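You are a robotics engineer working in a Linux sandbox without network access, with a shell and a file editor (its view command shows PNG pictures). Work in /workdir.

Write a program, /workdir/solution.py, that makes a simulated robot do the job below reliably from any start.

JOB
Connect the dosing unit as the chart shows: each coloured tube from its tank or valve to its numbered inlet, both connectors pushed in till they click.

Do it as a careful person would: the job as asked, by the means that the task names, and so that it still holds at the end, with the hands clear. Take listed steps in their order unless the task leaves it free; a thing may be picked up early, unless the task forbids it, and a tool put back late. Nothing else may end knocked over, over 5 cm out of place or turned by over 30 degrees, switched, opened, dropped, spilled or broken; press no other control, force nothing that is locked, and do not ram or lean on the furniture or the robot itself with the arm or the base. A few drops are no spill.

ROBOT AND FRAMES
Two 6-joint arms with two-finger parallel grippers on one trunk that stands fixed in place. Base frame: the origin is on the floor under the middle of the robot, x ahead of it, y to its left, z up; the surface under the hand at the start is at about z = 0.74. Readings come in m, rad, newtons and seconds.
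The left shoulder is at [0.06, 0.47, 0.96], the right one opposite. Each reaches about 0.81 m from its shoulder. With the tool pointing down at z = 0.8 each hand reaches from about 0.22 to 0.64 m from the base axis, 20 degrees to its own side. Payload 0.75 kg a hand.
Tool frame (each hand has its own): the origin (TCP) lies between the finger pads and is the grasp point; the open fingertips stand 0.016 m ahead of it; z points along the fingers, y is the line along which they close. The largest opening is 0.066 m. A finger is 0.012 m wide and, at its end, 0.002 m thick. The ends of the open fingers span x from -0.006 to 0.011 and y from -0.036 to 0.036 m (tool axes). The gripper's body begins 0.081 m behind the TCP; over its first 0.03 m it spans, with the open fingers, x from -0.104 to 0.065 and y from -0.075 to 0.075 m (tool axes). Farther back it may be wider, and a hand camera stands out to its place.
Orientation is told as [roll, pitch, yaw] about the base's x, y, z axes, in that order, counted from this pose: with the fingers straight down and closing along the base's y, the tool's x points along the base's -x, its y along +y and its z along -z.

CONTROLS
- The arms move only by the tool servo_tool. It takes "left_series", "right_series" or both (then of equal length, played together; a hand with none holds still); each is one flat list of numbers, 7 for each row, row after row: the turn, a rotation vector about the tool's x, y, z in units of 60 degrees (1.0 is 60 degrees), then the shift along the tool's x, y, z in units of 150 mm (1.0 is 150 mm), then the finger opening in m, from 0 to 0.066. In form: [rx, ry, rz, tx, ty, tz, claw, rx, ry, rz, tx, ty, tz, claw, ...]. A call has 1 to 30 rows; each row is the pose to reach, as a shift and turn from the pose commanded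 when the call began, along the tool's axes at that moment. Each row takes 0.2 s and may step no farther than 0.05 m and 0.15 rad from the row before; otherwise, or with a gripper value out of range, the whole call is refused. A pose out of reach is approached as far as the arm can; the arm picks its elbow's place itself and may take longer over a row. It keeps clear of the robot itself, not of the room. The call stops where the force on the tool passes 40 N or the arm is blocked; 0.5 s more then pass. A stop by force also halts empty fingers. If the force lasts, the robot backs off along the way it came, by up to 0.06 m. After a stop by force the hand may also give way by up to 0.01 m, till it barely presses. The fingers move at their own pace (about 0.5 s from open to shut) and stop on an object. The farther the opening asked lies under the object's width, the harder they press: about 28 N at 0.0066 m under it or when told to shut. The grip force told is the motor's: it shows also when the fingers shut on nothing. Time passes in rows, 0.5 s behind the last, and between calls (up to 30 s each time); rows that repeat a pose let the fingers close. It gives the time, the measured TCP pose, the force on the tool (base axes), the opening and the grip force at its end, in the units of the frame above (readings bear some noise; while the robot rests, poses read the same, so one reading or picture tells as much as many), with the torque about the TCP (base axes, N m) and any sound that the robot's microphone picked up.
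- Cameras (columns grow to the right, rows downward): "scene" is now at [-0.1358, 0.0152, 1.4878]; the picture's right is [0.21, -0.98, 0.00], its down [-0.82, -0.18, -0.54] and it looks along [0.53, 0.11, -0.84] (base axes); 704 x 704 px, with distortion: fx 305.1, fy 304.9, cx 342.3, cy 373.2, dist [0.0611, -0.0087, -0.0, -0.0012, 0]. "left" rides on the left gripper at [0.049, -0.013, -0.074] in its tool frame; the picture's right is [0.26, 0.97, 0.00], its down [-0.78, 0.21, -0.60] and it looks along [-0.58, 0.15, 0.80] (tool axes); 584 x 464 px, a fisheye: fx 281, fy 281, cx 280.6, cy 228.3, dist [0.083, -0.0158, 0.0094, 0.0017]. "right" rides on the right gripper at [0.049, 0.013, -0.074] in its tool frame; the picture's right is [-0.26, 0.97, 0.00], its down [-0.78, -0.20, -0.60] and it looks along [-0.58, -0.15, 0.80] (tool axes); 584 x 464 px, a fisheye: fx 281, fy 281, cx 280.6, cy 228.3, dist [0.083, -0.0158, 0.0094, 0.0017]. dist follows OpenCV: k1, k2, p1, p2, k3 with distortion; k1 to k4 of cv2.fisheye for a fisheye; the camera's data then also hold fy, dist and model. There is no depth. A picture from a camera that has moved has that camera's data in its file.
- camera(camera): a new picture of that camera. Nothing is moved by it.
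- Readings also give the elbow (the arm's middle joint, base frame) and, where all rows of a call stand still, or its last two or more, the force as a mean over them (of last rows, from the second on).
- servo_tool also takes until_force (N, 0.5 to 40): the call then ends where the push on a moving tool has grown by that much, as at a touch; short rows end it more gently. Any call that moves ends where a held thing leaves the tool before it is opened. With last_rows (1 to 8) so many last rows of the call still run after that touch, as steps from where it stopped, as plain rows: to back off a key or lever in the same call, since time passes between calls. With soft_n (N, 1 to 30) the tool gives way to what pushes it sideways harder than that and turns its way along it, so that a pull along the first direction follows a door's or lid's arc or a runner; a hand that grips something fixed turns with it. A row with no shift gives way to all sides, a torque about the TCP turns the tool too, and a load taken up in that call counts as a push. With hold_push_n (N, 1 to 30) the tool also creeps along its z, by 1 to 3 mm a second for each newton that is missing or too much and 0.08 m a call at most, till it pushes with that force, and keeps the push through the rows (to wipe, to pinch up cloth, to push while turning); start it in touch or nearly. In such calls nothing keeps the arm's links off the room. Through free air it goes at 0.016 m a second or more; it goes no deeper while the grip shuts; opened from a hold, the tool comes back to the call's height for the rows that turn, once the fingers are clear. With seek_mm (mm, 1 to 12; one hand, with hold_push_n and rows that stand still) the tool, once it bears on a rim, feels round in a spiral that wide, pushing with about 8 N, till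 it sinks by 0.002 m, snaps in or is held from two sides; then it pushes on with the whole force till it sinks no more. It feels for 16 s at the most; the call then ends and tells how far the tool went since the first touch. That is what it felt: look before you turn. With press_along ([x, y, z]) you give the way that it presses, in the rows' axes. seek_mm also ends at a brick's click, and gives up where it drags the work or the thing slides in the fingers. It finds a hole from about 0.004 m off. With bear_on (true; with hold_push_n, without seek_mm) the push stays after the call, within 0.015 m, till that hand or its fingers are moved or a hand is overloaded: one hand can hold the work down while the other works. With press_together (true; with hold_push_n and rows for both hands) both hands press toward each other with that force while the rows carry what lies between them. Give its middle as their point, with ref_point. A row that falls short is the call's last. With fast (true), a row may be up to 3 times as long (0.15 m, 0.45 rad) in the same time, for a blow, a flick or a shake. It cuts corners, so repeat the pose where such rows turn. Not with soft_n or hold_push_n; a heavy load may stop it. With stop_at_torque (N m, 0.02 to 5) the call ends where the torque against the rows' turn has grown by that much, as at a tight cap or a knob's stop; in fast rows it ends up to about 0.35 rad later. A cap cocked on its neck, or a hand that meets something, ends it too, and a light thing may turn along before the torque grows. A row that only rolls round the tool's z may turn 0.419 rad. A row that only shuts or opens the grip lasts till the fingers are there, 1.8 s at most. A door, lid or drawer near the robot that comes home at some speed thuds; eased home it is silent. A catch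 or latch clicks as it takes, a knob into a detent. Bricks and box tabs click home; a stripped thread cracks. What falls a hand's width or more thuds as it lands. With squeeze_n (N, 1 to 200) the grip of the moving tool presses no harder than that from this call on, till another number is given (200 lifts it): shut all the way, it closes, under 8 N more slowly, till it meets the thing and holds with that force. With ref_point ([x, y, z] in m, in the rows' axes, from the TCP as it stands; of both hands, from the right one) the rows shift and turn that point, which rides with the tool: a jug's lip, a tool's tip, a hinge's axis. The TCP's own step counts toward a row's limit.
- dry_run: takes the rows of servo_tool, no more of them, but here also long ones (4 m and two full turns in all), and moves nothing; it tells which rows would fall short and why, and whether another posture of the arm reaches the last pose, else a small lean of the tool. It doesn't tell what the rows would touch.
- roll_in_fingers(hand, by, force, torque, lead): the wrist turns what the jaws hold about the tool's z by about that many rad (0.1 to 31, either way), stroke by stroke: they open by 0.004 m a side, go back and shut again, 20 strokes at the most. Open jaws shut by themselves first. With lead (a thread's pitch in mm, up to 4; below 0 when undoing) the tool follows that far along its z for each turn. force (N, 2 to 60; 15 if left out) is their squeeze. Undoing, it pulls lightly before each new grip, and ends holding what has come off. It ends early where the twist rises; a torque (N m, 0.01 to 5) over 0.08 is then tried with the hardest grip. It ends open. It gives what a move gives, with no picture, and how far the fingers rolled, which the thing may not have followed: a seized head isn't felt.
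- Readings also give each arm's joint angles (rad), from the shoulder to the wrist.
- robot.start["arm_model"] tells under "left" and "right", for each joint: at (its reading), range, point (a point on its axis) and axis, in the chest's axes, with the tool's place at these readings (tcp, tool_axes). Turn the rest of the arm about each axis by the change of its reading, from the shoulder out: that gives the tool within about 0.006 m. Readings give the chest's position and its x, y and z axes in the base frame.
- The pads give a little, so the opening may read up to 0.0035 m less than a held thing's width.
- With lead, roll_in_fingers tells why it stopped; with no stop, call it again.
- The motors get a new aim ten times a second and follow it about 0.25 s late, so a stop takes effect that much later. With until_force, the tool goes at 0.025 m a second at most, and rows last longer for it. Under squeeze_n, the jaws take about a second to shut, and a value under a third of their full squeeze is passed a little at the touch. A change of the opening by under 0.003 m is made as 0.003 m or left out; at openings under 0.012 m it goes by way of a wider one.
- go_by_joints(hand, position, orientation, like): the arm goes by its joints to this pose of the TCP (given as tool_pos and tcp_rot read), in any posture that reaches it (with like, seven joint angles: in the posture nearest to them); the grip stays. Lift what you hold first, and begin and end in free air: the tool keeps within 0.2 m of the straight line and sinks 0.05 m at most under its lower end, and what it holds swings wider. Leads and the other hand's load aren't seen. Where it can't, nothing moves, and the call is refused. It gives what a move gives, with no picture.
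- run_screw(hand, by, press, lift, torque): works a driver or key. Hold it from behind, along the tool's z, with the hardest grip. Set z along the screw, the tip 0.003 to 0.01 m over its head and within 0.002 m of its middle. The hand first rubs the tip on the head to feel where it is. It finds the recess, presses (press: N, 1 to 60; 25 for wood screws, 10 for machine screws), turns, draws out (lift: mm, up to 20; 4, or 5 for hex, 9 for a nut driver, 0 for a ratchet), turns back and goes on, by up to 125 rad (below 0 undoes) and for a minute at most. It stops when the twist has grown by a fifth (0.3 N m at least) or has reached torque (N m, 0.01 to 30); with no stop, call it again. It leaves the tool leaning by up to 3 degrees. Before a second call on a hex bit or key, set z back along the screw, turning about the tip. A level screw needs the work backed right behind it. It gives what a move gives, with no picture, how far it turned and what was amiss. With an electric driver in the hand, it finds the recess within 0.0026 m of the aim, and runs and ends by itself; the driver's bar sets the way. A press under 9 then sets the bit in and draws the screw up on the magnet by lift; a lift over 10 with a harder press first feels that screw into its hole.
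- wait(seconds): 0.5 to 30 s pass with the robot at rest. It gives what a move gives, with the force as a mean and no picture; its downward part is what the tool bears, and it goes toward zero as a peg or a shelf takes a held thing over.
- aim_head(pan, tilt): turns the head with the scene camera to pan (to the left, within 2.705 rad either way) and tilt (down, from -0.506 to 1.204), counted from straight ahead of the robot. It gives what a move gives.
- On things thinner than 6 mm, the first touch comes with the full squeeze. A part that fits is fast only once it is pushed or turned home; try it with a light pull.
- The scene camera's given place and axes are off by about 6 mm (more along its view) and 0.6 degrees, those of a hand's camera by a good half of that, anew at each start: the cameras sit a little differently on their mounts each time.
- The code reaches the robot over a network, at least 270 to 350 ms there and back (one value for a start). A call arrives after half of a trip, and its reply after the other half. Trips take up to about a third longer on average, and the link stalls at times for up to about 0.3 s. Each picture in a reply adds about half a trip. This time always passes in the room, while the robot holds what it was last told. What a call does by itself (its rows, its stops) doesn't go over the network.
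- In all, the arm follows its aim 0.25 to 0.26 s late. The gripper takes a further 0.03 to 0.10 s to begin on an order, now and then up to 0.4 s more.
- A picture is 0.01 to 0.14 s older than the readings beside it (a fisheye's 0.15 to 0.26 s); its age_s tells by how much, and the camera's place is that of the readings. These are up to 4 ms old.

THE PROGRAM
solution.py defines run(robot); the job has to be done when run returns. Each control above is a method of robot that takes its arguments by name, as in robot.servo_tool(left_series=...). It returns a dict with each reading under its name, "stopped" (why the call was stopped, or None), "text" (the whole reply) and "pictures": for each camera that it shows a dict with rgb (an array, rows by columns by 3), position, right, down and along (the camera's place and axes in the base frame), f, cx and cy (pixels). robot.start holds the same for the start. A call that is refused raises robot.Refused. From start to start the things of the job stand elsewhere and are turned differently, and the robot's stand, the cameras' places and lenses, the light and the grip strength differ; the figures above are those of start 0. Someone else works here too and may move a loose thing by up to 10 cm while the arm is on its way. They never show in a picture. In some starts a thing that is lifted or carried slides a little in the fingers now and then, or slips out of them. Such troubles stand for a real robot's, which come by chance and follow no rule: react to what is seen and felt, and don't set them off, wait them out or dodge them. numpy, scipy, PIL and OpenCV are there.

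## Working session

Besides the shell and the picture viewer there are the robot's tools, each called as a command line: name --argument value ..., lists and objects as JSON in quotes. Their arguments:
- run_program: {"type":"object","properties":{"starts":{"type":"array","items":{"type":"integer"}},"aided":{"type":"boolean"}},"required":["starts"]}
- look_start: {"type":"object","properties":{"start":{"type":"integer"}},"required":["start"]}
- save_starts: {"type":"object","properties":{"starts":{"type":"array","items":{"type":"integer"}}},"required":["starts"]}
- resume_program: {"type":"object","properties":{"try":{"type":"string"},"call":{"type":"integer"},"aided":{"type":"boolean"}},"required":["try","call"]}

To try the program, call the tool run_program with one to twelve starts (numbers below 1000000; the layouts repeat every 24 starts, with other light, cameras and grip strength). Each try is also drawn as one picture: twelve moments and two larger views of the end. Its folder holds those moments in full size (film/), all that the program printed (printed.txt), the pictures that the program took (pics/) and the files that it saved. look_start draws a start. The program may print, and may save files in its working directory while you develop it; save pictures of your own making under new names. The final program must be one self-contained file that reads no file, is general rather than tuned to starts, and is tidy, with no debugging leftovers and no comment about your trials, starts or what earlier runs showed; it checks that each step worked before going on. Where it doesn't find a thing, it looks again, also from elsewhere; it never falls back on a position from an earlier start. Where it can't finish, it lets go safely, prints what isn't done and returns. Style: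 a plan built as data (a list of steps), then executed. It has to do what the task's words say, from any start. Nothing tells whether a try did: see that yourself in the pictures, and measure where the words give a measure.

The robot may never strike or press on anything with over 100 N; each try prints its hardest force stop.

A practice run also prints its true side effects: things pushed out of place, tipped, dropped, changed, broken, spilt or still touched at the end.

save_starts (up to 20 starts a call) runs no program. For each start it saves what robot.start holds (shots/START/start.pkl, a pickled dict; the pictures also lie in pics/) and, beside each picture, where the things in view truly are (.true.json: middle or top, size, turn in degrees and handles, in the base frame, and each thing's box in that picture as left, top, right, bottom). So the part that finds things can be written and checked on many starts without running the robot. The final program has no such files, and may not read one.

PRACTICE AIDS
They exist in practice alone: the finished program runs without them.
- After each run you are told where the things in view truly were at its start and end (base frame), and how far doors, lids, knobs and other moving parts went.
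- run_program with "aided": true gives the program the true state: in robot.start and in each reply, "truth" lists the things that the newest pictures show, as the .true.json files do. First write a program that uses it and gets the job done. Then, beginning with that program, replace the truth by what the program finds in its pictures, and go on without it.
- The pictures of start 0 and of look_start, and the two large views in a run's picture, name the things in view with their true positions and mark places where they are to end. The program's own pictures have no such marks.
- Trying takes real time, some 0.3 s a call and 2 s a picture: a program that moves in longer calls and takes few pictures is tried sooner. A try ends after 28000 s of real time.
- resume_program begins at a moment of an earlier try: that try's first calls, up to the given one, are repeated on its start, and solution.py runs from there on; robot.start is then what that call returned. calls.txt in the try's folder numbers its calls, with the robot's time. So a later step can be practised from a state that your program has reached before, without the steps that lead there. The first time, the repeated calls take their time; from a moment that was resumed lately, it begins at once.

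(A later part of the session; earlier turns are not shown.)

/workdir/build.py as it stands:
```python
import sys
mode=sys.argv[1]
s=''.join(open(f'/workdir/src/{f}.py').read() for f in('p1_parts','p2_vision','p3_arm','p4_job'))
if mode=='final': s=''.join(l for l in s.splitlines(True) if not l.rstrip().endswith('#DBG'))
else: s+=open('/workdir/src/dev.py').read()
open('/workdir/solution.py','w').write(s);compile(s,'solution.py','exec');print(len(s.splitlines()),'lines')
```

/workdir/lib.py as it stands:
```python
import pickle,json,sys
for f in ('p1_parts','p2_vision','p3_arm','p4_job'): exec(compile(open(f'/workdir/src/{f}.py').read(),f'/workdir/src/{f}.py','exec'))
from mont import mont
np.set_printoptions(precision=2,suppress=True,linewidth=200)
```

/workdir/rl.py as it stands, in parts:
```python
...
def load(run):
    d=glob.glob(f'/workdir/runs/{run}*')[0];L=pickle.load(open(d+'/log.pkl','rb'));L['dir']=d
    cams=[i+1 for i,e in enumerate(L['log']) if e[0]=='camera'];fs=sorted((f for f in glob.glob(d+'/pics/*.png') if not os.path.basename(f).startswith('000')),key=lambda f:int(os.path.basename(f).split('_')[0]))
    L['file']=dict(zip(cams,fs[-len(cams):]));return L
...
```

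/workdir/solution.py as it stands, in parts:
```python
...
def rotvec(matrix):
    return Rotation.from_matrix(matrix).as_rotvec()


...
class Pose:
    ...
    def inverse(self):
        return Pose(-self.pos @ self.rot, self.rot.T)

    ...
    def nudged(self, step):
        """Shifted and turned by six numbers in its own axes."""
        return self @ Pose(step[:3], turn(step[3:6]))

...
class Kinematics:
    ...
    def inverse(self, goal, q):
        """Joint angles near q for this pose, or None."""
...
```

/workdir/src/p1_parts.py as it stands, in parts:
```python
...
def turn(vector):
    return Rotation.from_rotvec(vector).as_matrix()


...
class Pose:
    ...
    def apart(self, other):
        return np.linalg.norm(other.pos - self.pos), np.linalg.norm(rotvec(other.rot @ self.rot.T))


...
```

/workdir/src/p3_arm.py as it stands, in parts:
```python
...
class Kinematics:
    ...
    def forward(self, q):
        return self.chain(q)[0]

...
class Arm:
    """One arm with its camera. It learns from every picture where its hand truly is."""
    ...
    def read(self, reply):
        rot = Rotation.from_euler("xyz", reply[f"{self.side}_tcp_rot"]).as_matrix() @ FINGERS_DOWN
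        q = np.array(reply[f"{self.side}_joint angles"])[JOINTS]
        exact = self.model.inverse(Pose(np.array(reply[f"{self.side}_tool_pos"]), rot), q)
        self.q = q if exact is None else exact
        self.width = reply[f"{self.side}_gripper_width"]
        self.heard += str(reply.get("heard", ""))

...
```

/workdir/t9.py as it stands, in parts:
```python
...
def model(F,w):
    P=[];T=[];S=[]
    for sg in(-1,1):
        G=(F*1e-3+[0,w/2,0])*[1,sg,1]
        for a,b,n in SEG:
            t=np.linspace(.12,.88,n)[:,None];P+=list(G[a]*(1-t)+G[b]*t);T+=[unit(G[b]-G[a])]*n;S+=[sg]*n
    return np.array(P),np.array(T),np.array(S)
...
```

```bash
cd /workdir && cat > cmdlog.py <<'E'
from rl import *
import sys
L=load(sys.argv[1]);side=sys.argv[2];a,b=int(sys.argv[3]),int(sys.argv[4])
class R: start=L['start']
arm=Arm(R,side)
for n,(name,kw,e) in enumerate(L['log'],1):
    if name=='servo_tool' and side+'_series' in kw:
        r=np.array(kw[side+'_series'][-7:]);arm.commanded=arm.commanded@Pose(r[3:6]*.15,turn(r[:3]*np.radians(60)));arm.read(e);m=arm.model.forward(arm.q)
        if a<=n<=b: print(n,len(kw[side+'_series'])//7,'cmd',(arm.commanded.pos*1e3).round(),'is',(m.pos*1e3).round(),'ang %.2f'%m.apart(arm.commanded)[1],'q',arm.q,'F',e[side+'_wrist_force'],'M',e[side+'_moment'],{k:str(v)[:150] for k,v in e.items() if v and not k.startswith(('left','right','chest','head','t','pict'))})
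        if e['stopped']: arm.commanded=m
print(arm.model.limits)
E
python cmdlog.py 018_start9 right 391 447 | cut -c1-330; python cmdlog.py 018_start5 left 251 257 | cut -c1-330
```

```text
393 28 cmd [ 244. -335.  812.] is [ 246. -329.  814.] ang 0.03 q [ 0.65  0.14  2.36  0.    0.88 -2.48] F [0.1, 0.5, 1.3] M [0.0, 0.07, -0.02] {}
395 10 cmd [ 238. -340.  772.] is [ 236. -338.  773.] ang 0.01 q [ 0.57  0.35  2.31  0.11  0.89 -2.64] F [-1.9, -0.9, 1.7] M [-0.05, 0.06, 0.04] {}
397 5 cmd [ 242. -345.  755.] is [ 241. -341.  759.] ang 0.02 q [ 0.53  0.46  2.23  0.12  0.96 -2.76] F [-3.5, -1.5, 16.1] M [0.2, -0.05, 0.04] {}
399 4 cmd [ 249. -345.  758.] is [ 240. -341.  759.] ang 0.04 q [ 0.55  0.45  2.24  0.1   0.94 -2.74] F [-6.1, 0.2, 13.3] M [0.15, 0.24, 0.03] {}
401 5 cmd [ 254. -348.  751.] is [ 242. -341.  758.] ang 0.05 q [ 0.52  0.51  2.17  0.12  1.05 -2.78] F [-12.1, -1.2, 27.2] M [0.35, 0.2, 0.12] {}
403 1 cmd [ 252. -345.  754.] is [ 243. -341.  758.] ang 0.05 q [ 0.52  0.51  2.17  0.12  1.05 -2.79] F [-7.4, -0.8, 21.2] M [0.24, 0.19, 0.11] {}
404 2 cmd [ 252. -345.  754.] is [ 243. -341.  758.] ang 0.05 q [ 0.52  0.51  2.17  0.12  1.05 -2.79] F [-8.9, -1.2, 19.3] M [0.2, 0.28, 0.11] {}
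405 5 cmd [ 281. -338.  795.] is [ 277. -335.  791.] ang 0.01 q [ 0.49  0.45  2.07  0.09  1.18 -2.75] F [1.0, 0.8, -2.9] M [-0.02, 0.02, 0.0] {}
406 27 cmd [ 300. -400.  970.] is [ 277. -342.  888.] ang 2.69 q [ 0.54  0.21  2.02 -0.01  1.47 -3.06] F [1.6, 0.6, -2.4] M [0.0, 0.05, 0.03] {}
408 30 cmd [ 287. -367.  923.] is [ 285. -377.  846.] ang 2.69 q [ 0.19  0.17  2.22  0.27  1.16 -1.98] F [-2.8, 0.0, 0.0] M [0.04, -0.05, -0.05] {}
409 12 cmd [ 300. -400.  970.] is [ 276. -343.  887.] ang 2.69 q [ 0.54  0.21  2.03 -0.01  1.47 -3.05] F [0.3, 0.4, -2.7] M [0.06, -0.07, -0.06] {}
412 30 cmd [ 286. -367.  922.] is [ 285. -376.  845.] ang 2.69 q [ 0.19  0.18  2.23  0.27  1.15 -1.99] F [-2.3, -1.5, 1.6] M [0.01, -0.1, -0.03] {}
413 12 cmd [ 300. -400.  970.] is [ 275. -343.  887.] ang 2.69 q [ 0.54  0.21  2.03 -0.01  1.47 -3.05] F [-0.7, 0.3, -2.9] M [0.08, -0.02, -0.03] {}
416 30 cmd [ 286. -367.  922.] is [ 286. -376.  844.] ang 2.69 q [ 0.19  0.18  2.22  0.28  1.15 -1.99] F [-3.2, -1.2, 0.4] M [-0.02, -0.12, -0.03] {}
417 12 cmd [ 300. -400.  970.] is [ 275. -342.  887.] ang 2.69 q [ 0.54  0.21  2.03 -0.01  1.47 -3.06] F [-0.9, -0.5, -1.8] M [0.07, -0.09, -0.03] {}
420 30 cmd [ 286. -367.  923.] is [ 285. -377.  845.] ang 2.69 q [ 0.19  0.18  2.22  0.27  1.15 -1.99] F [-2.7, 0.0, 0.1] M [0.06, -0.07, -0.06] {}
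421 12 cmd [ 300. -400.  970.] is [ 275. -342.  886.] ang 2.69 q [ 0.54  0.21  2.03 -0.01  1.47 -3.05] F [0.3, 0.4, -2.1] M [0.09, -0.05, -0.05] {}
424 30 cmd [ 286. -367.  922.] is [ 285. -377.  845.] ang 2.69 q [ 0.19  0.17  2.23  0.27  1.15 -1.99] F [-2.9, -0.4, 0.5] M [0.01, -0.07, -0.07] {}
425 12 cmd [ 300. -400.  970.] is [ 276. -343.  887.] ang 2.69 q [ 0.55  0.21  2.02 -0.02  1.47 -3.05] F [0.6, 0.1, -3.5] M [0.1, -0.01, -0.04] {}
428 30 cmd [ 286. -367.  923.] is [ 285. -376.  845.] ang 2.69 q [ 0.19  0.18  2.22  0.27  1.15 -1.98] F [-3.0, -0.5, -0.5] M [0.02, -0.07, -0.04] {}
429 12 cmd [ 300. -400.  970.] is [ 276. -343.  887.] ang 2.69 q [ 0.54  0.21  2.02 -0.01  1.47 -3.06] F [0.1, 0.0, -3.0] M [0.07, -0.04, -0.03] {}
433 10 cmd [410. -80. 900.] is [ 278. -347.  889.] ang 2.69 q [ 0.53  0.2   2.03 -0.02  1.47 -3.06] F [4.3, 1.2, -0.8] M [-0.03, 0.06, -0.04] {}
435 5 cmd [ 410. -220.  900.] is [ 213. -228.  882.] ang 2.69 q [ 0.9   0.29  1.92  0.15  1.46 -2.76] F [-1.5, -3.3, 0.1] M [0.01, -0.04, 0.02] {}
437 5 cmd [ 410. -360.  900.] is [ 150. -104.  871.] ang 2.69 q [ 1.18  0.52  1.58  0.28  1.52 -2.51] F [-1.6, -4.9, 0.2] M [0.05, -0.06, 0.03] {}
439 9 cmd [300. -80. 900.] is [ 364. -305.  843.] ang 2.70 q [ 0.52  0.53  1.65 -0.04  1.5  -3.06] F [-3.9, -2.1, 0.9] M [0.06, -0.04, -0.02] {}
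441 5 cmd [ 300. -220.  900.] is [ 302. -184.  834.] ang 2.69 q [ 0.81  0.63  1.52  0.11  1.53 -2.83] F [-3.7, -3.4, 0.6] M [0.04, -0.1, 0.01] {}
443 5 cmd [ 300. -360.  900.] is [238. -62. 824.] ang 2.69 q [ 1.06  0.84  1.15  0.22  1.65 -2.58] F [-3.8, -5.7, 0.8] M [0.06, -0.12, -0.01] {}
445 30 cmd [ 265. -206.  919.] is [ 343. -179.  836.] ang 2.70 q [ 0.62  0.55  1.63  0.39  1.27 -1.56] F [-3.4, -3.0, 1.1] M [0.02, -0.06, -0.06] {}
446 12 cmd [ 300. -400.  970.] is [245.  -6. 883.] ang 2.70 q [ 1.09  1.05  0.55  0.28  2.03 -2.44] F [-4.3, -7.9, -0.1] M [0.07, -0.01, -0.02] {}
[[-3.05 -1.82  0.03 -3.05 -1.83 -3.05]
 [ 3.05  1.22  3.11  3.05  2.2   3.05]]
252 15 cmd [466.  45. 793.] is [465.  48. 791.] ang 0.01 q [ 0.9   0.84  1.23 -0.4   0.82  1.83] F [-4.4, 4.8, 2.1] M [0.1, 0.07, 0.09] {}
254 9 cmd [480.  42. 756.] is [481.  34. 768.] ang 0.02 q [ 0.9   0.94  1.11 -0.4   0.81  1.85] F [-2.5, 1.5, 6.6] M [-0.18, -0.11, -0.03] {}
256 5 cmd [491.  36. 745.] is [487.  28. 761.] ang 0.03 q [ 0.9   0.98  1.05 -0.41  0.82  1.85] F [-1.7, 3.3, 2.5] M [-0.11, -0.01, -0.07] {'stopped': 'stopped in row 5 (left hand): the force on the tool passed its limit at 40 N (the readings are from after the stop); the commanded pose is now the mea', 'stops so far': '1, the h
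257 1 cmd [485.  35. 752.] is [487.  28. 761.] ang 0.03 q [ 0.89  0.98  1.06 -0.4   0.81  1.85] F [2.0, -3.7, 8.2] M [0.14, 0.08, 0.0] {'stops so far': '1, the hardest at 40 N'}
[[-3.05 -1.82  0.03 -3.05 -1.83 -3.05]
 [ 3.05  1.22  3.11  3.05  2.2   3.05]]
```

```bash
cd /workdir && python - <<'E'
from rl import *
np.set_printoptions(precision=0,suppress=True)
for r in ('018_start5','018_start15'):
  L=load(r)
  for n,S in list(L['snaps'].items())[1::1]:
    if r[-2:]=='15' and n%2: continue
    print(r[-2:],n,*[a['trail'].ravel()*1e3 for a in S['arms']])
import glob
for tag in ('sight','held','seat'):
  E=[];Q=[]
  for r in glob.glob('runs/018*'):
    L=load(r[5:]);e=[]
    for f in L['fits']:
      if f['tag']==tag and f['truth']:
        d=(f['pose'][0]+f['origin']-f['truth']['centre'])*1e3
        if np.abs(d).max()<4: e.append(d);Q.append(f['q'])
    np.set_printoptions(precision=1);print(tag,r[9:],len(e),np.mean(e,0),np.std(e,0))
  print(np.percentile(Q,[1,5,20,50]).round(2).tolist())
E
grep -A5 "== call 392" runs/018_start9/debug.txt | cut -c1-170
```

```text
t5 59 [  1.   6.  10. -14.   1.   9.  -5. -15.  -6. -14. -10.  10.] [  2.  12.  10.   5.   5.   3.  -2. -12. -10.  -5.  -5.  -3.]
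t5 91 [  3.   5.  12.   2.  -3.   4.  -1. -15.  -3.   2.  -6.  -0.] [  2.  12.  10.   5.   5.   3.  -2. -12. -10.  -5.  -5.  -3.]
t5 125 [  1.   4.  13.   2.  -3.  -2.  -5. -16.   1.   1.  -4.  -4.] [  2.  12.  10.   5.   5.   3.  -2. -12. -10.  -5.  -5.  -3.]
t5 156 [ -0.   8.  10.  -2.   2.   3.  -4. -14.  -6.  -5.  -3.  -2.] [  2.  12.  10.   5.   5.   3.  -2. -12. -10.  -5.  -5.  -3.]
t5 187 [ -0.   8.  10.  -2.   2.   3.  -4. -14.  -6.  -5.  -3.  -2.] [  2.   7.  12. -12.   2.   8.  -3. -14.  -5. -15.  -4.   7.]
t5 201 [ -0.   8.  10.  -2.   2.   3.  -4. -14.  -6.  -5.  -3.  -2.] [  3.   3.  16.  -1.   0.  10.  -1. -16.   2.  -5.  -7.   8.]
t5 231 [ -0.   8.  10.  -2.   2.   3.  -4. -14.  -6.  -5.  -3.  -2.] [  1.   3.  16.   0.  -6.   2.  -6. -16.   1.  -2. -12.  -6.]
t5 249 [ -4.  25.  28.  11.  -4.   6. -11.  -5.  18.   5. -14.  -2.] [  1.   3.  16.   0.  -6.   2.  -6. -16.   1.  -2. -12.  -6.]
t5 260 [ -3.  15.  28.  10.  -2.   6.  -9. -10.  18.   4. -11.  -2.] [  1.   3.  16.   0.  -6.   2.  -6. -16.   1.  -2. -12.  -6.]
t5 297 [ -3.  15.  28.  10.  -2.   6.  -9. -10.  18.   4. -11.  -2.] [ -7. -11.  30.  -2. -13.  12.  -3. -24.  23. -12. -17.   1.]
t5 329 [ -3.  15.  28.  10.  -2.   6.  -9. -10.  18.   4. -11.  -2.] [ -8.  -1.  19.  -9.   2.   8.  -6. -19.   1. -19.   4.   0.]
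t5 366 [ -5.   9.   6.  -3.   2.   1.  -3.  -6.  -7. -10.   2.  -2.] [ -8.  -1.  19.  -9.   2.   8.  -6. -19.   1. -19.   4.   0.]
t5 397 [ -2.  14.   1.  -1.  10.  -7.   1.  -3. -17.  -2.   1.  -3.] [ -8.  -1.  19.  -9.   2.   8.  -6. -19.   1. -19.   4.   0.]
t5 420 [ -2.  14.   1.  -1.  10.  -7.   1.  -3. -17.  -2.   1.  -3.] [ -8.  -1.  19.  -9.   2.   8.  -6. -19.   1. -19.   4.   0.]
15 60 [  2.   5.  11.  -6.   3.  17.  -5. -20.  -9. -17.  -4.   4.] [  2.  12.  10.   5.   5.   3.  -2. -12. -10.  -5.  -5.  -3.]
15 92 [  2.   5.  11.  -6.   3.  17.  -5. -20.  -9. -17.  -4.   4.] [  2.   4.   7.  -5.  -3.   5.  -3. -16.  -3.  -9.  -7.   8.]
15 158 [  3.   6.  12. -11.   3.  12.  -3. -19.  -6. -14.  -3.   6.] [  2.   4.   8.  -7.  -3.   5.  -4. -16.  -1. -11. -10.   4.]
15 320 [  0.  -7.  28.   5. -11.   3.  -7. -26.  13.  -5. -20. -10.] [  2.  -0.  10.   8.  -8.   6.  -3. -18.   2.   3. -14.  -0.]
15 334 [  3.  -5.  29.   1. -10.   5.  -2. -25.  16.  -6. -19.  -6.] [  2.  -0.  10.   8.  -8.   6.  -3. -18.   2.   3. -14.  -0.]
15 422 [  3.  -5.  29.   1. -10.   5.  -2. -25.  16.  -6. -19.  -6.] [  1.   7.   8.   2.  -9.  10.  -1. -15.  -2.   1. -10.   1.]
sight start15 40 [-0.3  0.2  0.4] [0.5 0.4 0.4]
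sight start5 45 [-0.3  0.   0.4] [0.6 0.5 0.4]
sight start9 45 [-0.2 -0.1  0.3] [0.7 0.3 0.5]
sight start8 50 [ 0.1 -0.3  0.3] [0.9 0.7 0.7]
[0.66, 0.79, 0.88, 0.99]
held start15 33 [-0.1 -0.  -0. ] [0.6 0.3 0.4]
held start5 30 [-0.3 -0.  -0.1] [0.6 0.3 0.6]
held start9 29 [-0.3 -0.1  0. ] [0.7 0.4 0.7]
held start8 36 [-0.4  0.2  0. ] [0.5 0.7 0.5]
[0.7, 0.74, 0.84, 0.96]
seat start15 20 [-0.9 -0.2  0.3] [0.2 0.3 0.1]
seat start5 20 [-0.9  0.   0.3] [0.2 0.3 0.2]
seat start9 13 [-0.9 -0.2  0.2] [0.3 0.2 0.1]
seat start8 28 [-0.8 -0.1  0.3] [0.3 0.4 0.2]
[0.92, 0.97, 0.99, 1.0]
== call 392 t 618 loose ye(-296,-351,179)
== MOVE yellow [-296.6 -351.6] inlet 2 right P 12 leans 10 0 cost 3.43 clutter 0.0 LAY DOWN [-170.   -27.   -37.6]
  #394 sight q0.68 m0 at [-303.2 -352.8  -36.7] ax [ 0.8 10.8] hand [-8.3  5.5 72. ] 1.4 ERR [-290.3 -187.8  -36.7] yaw -0.8 tilt 0
  #396 sight q0.58 m0 at [-296.2 -353.6  -38.7] ax [-0.4 17.1] hand [ 5.4  4.4 29.8] 6.1 ERR [-283.3 -188.6  -38.7] yaw 0.4 tilt 0
  #398 sight q0.54 m0 at [-287.9 -353.6  -39.9] ax [-0.8 14.5] hand [ 5.6  3.7 15.7] 14.8 ERR [-275.  -188.6  -39.9] yaw 0.8 tilt 0
  #400 sight q0.54 m0 at [-286.5 -353.8  -38.5] ax [-0.7 20. ] hand [ 6.2  3.9 14.2] 7.4 ERR [-273.6 -188.8  -38.5] yaw 0.8 tilt 0
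```

```bash
cd /workdir && python build.py dev && cat >> solution.py <<'E'

def run(robot):
    arm = Arm(robot, 'right')
    def go(poses):
        rows = [arm.commanded.inverse() @ p for p in poses]
        r = robot.servo_tool(right_series=[float(n) for row in rows for n in (*(rotvec(row.rot) / np.radians(60)), *(row.pos / .15), .066)])
        arm.read(r); arm.commanded = poses[-1]; m = arm.model.forward(arm.q)
        print('apart', m.apart(arm.commanded), arm.q, r['stopped'], '|', [l for l in r['text'].splitlines() if not l.startswith(('left', 'right', 'chest', 'head', 't:', 'truth'))], [k for k in r if not k.startswith(('left', 'right'))])
    c = arm.commanded
    need = (3.05 - arm.q[5]); need2 = (3.05 + arm.q[5])
    s = 1
    go([c.nudged(np.r_[0, 0, 0, 0, 0, .1]) ]); s = np.sign(arm.q[5] - robot.start['right_joint angles'][6]); c = arm.commanded; need = 3.05 - arm.q[5]
    for extra in (0.04, 0.15, 0.6):
        c = arm.commanded; need = 3.05 - arm.q[5]
        go([c.nudged(np.r_[0, 0, 0, 0, 0, s * a]) for a in np.linspace(0, need + extra, 25)[1:]])
        go([arm.commanded.nudged(np.r_[0, 0, 0, 0, 0, -s * a]) for a in np.linspace(0, 1, 10)[1:]])
E
```

```text
1350 lines
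```

run_program --starts '[0]' --aided true

```text
start 0: the program ran to its end; ended at 24 s after 7 calls; force stops 0; side effects: none; picture: runs/019_start0/film.png
truly, at the start (base frame, m): green tube middle [0.308, -0.241, 0.743]; green connector middle [0.439, -0.217, 0.748], turned -95.0 degrees; green connector middle [0.432, -0.289, 0.748], turned -95.0 degrees; pink tube middle [0.335, 0.169, 0.743]; pink connector middle [0.466, 0.192, 0.748], turned -96.0 degrees; pink connector middle [0.459, 0.121, 0.748], turned -96.0 degrees; blue tube middle [0.322, 0.347, 0.743]; blue connector middle [0.455, 0.346, 0.748], turned -106.0 degrees; blue connector middle [0.435, 0.277, 0.748], turned -106.0 degrees; yellow tube middle [0.337, -0.13, 0.743]; yellow connector middle [0.465, -0.096, 0.748], turned -91.0 degrees; yellow connector middle [0.464, -0.168, 0.748], turned -91.0 degrees; purple tube middle [0.322, 0.029, 0.743]; purple connector middle [0.45, 0.067, 0.748], turned -89.0 degrees; purple connector middle [0.451, -0.005, 0.748], turned -89.0 degrees; return spring middle [0.386, 0.51, 0.751], turned -90.0 degrees
truly, at the end (base frame, m): green tube middle [0.308, -0.241, 0.743]; green connector middle [0.439, -0.217, 0.748], turned -95.0 degrees; green connector middle [0.432, -0.289, 0.748], turned -95.0 degrees; pink tube middle [0.335, 0.169, 0.743]; pink connector middle [0.466, 0.192, 0.748], turned -96.0 degrees; pink connector middle [0.459, 0.121, 0.748], turned -96.0 degrees; blue tube middle [0.322, 0.347, 0.743]; blue connector middle [0.455, 0.346, 0.748], turned -106.0 degrees; blue connector middle [0.435, 0.277, 0.748], turned -106.0 degrees; yellow tube middle [0.337, -0.13, 0.743]; yellow connector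 middle [0.465, -0.096, 0.748], turned -91.0 degrees; yellow connector middle [0.464, -0.168, 0.748], turned -91.0 degrees; purple tube middle [0.322, 0.029, 0.743]; purple connector middle [0.45, 0.067, 0.748], turned -89.0 degrees; purple connector middle [0.451, -0.005, 0.748], turned -89.0 degrees; return spring middle [0.386, 0.51, 0.751], turned -90.0 degrees
apart (np.float64(0.0005915454503620162), np.float64(0.004538522529483037)) [1.  0.2 1.3 0.  1.7 1.1] None | [] ['stopped', 'text', 't', 'chest position', 'chest axes', 'head pan, tilt', 'truth', 'pictures']
apart (np.float64(0.00017323231709667346), np.float64(0.03908521425214552)) [1.  0.2 1.3 0.  1.7 3.1] None | [] ['stopped', 'text', 't', 'chest position', 'chest axes', 'head pan, tilt', 'truth', 'pictures']
apart (np.float64(0.0007353847253758785), np.float64(0.03022816184844185)) [1.  0.2 1.3 0.  1.7 2.1] None | [] ['stopped', 'text', 't', 'chest position', 'chest axes', 'head pan, tilt', 'truth', 'pictures']
apart (np.float64(0.002860220268691916), np.float64(0.16624147615912543)) [1.  0.2 1.3 0.  1.7 3.1] None | [] ['stopped', 'text', 't', 'chest position', 'chest axes', 'head pan, tilt', 'truth', 'pictures']
apart (np.float64(0.002817747658227189), np.float64(0.1553813865891307)) [1.  0.2 1.3 0.  1.7 2.1] None | [] ['stopped', 'text', 't', 'chest position', 'chest axes', 'head pan, tilt', 'truth', 'pictures']
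apart (np.float64(0.0038601766299319403), np.float64(0.7437729574556077)) [1.  0.2 1.3 0.  1.7 3.1] None | [] ['stopped', 'text', 't', 'chest position', 'chest axes', 'head pan, tilt', 'truth', 'pictures']
apart (np.float64(0.0038999795167380777), np.float64(0.7368927157386735)) [1.  0.2 1.3 0.  1.6 2.1] None | [] ['stopped', 'text', 't', 'chest position', 'chest axes', 'head pan, tilt', 'truth', 'pictures']
```

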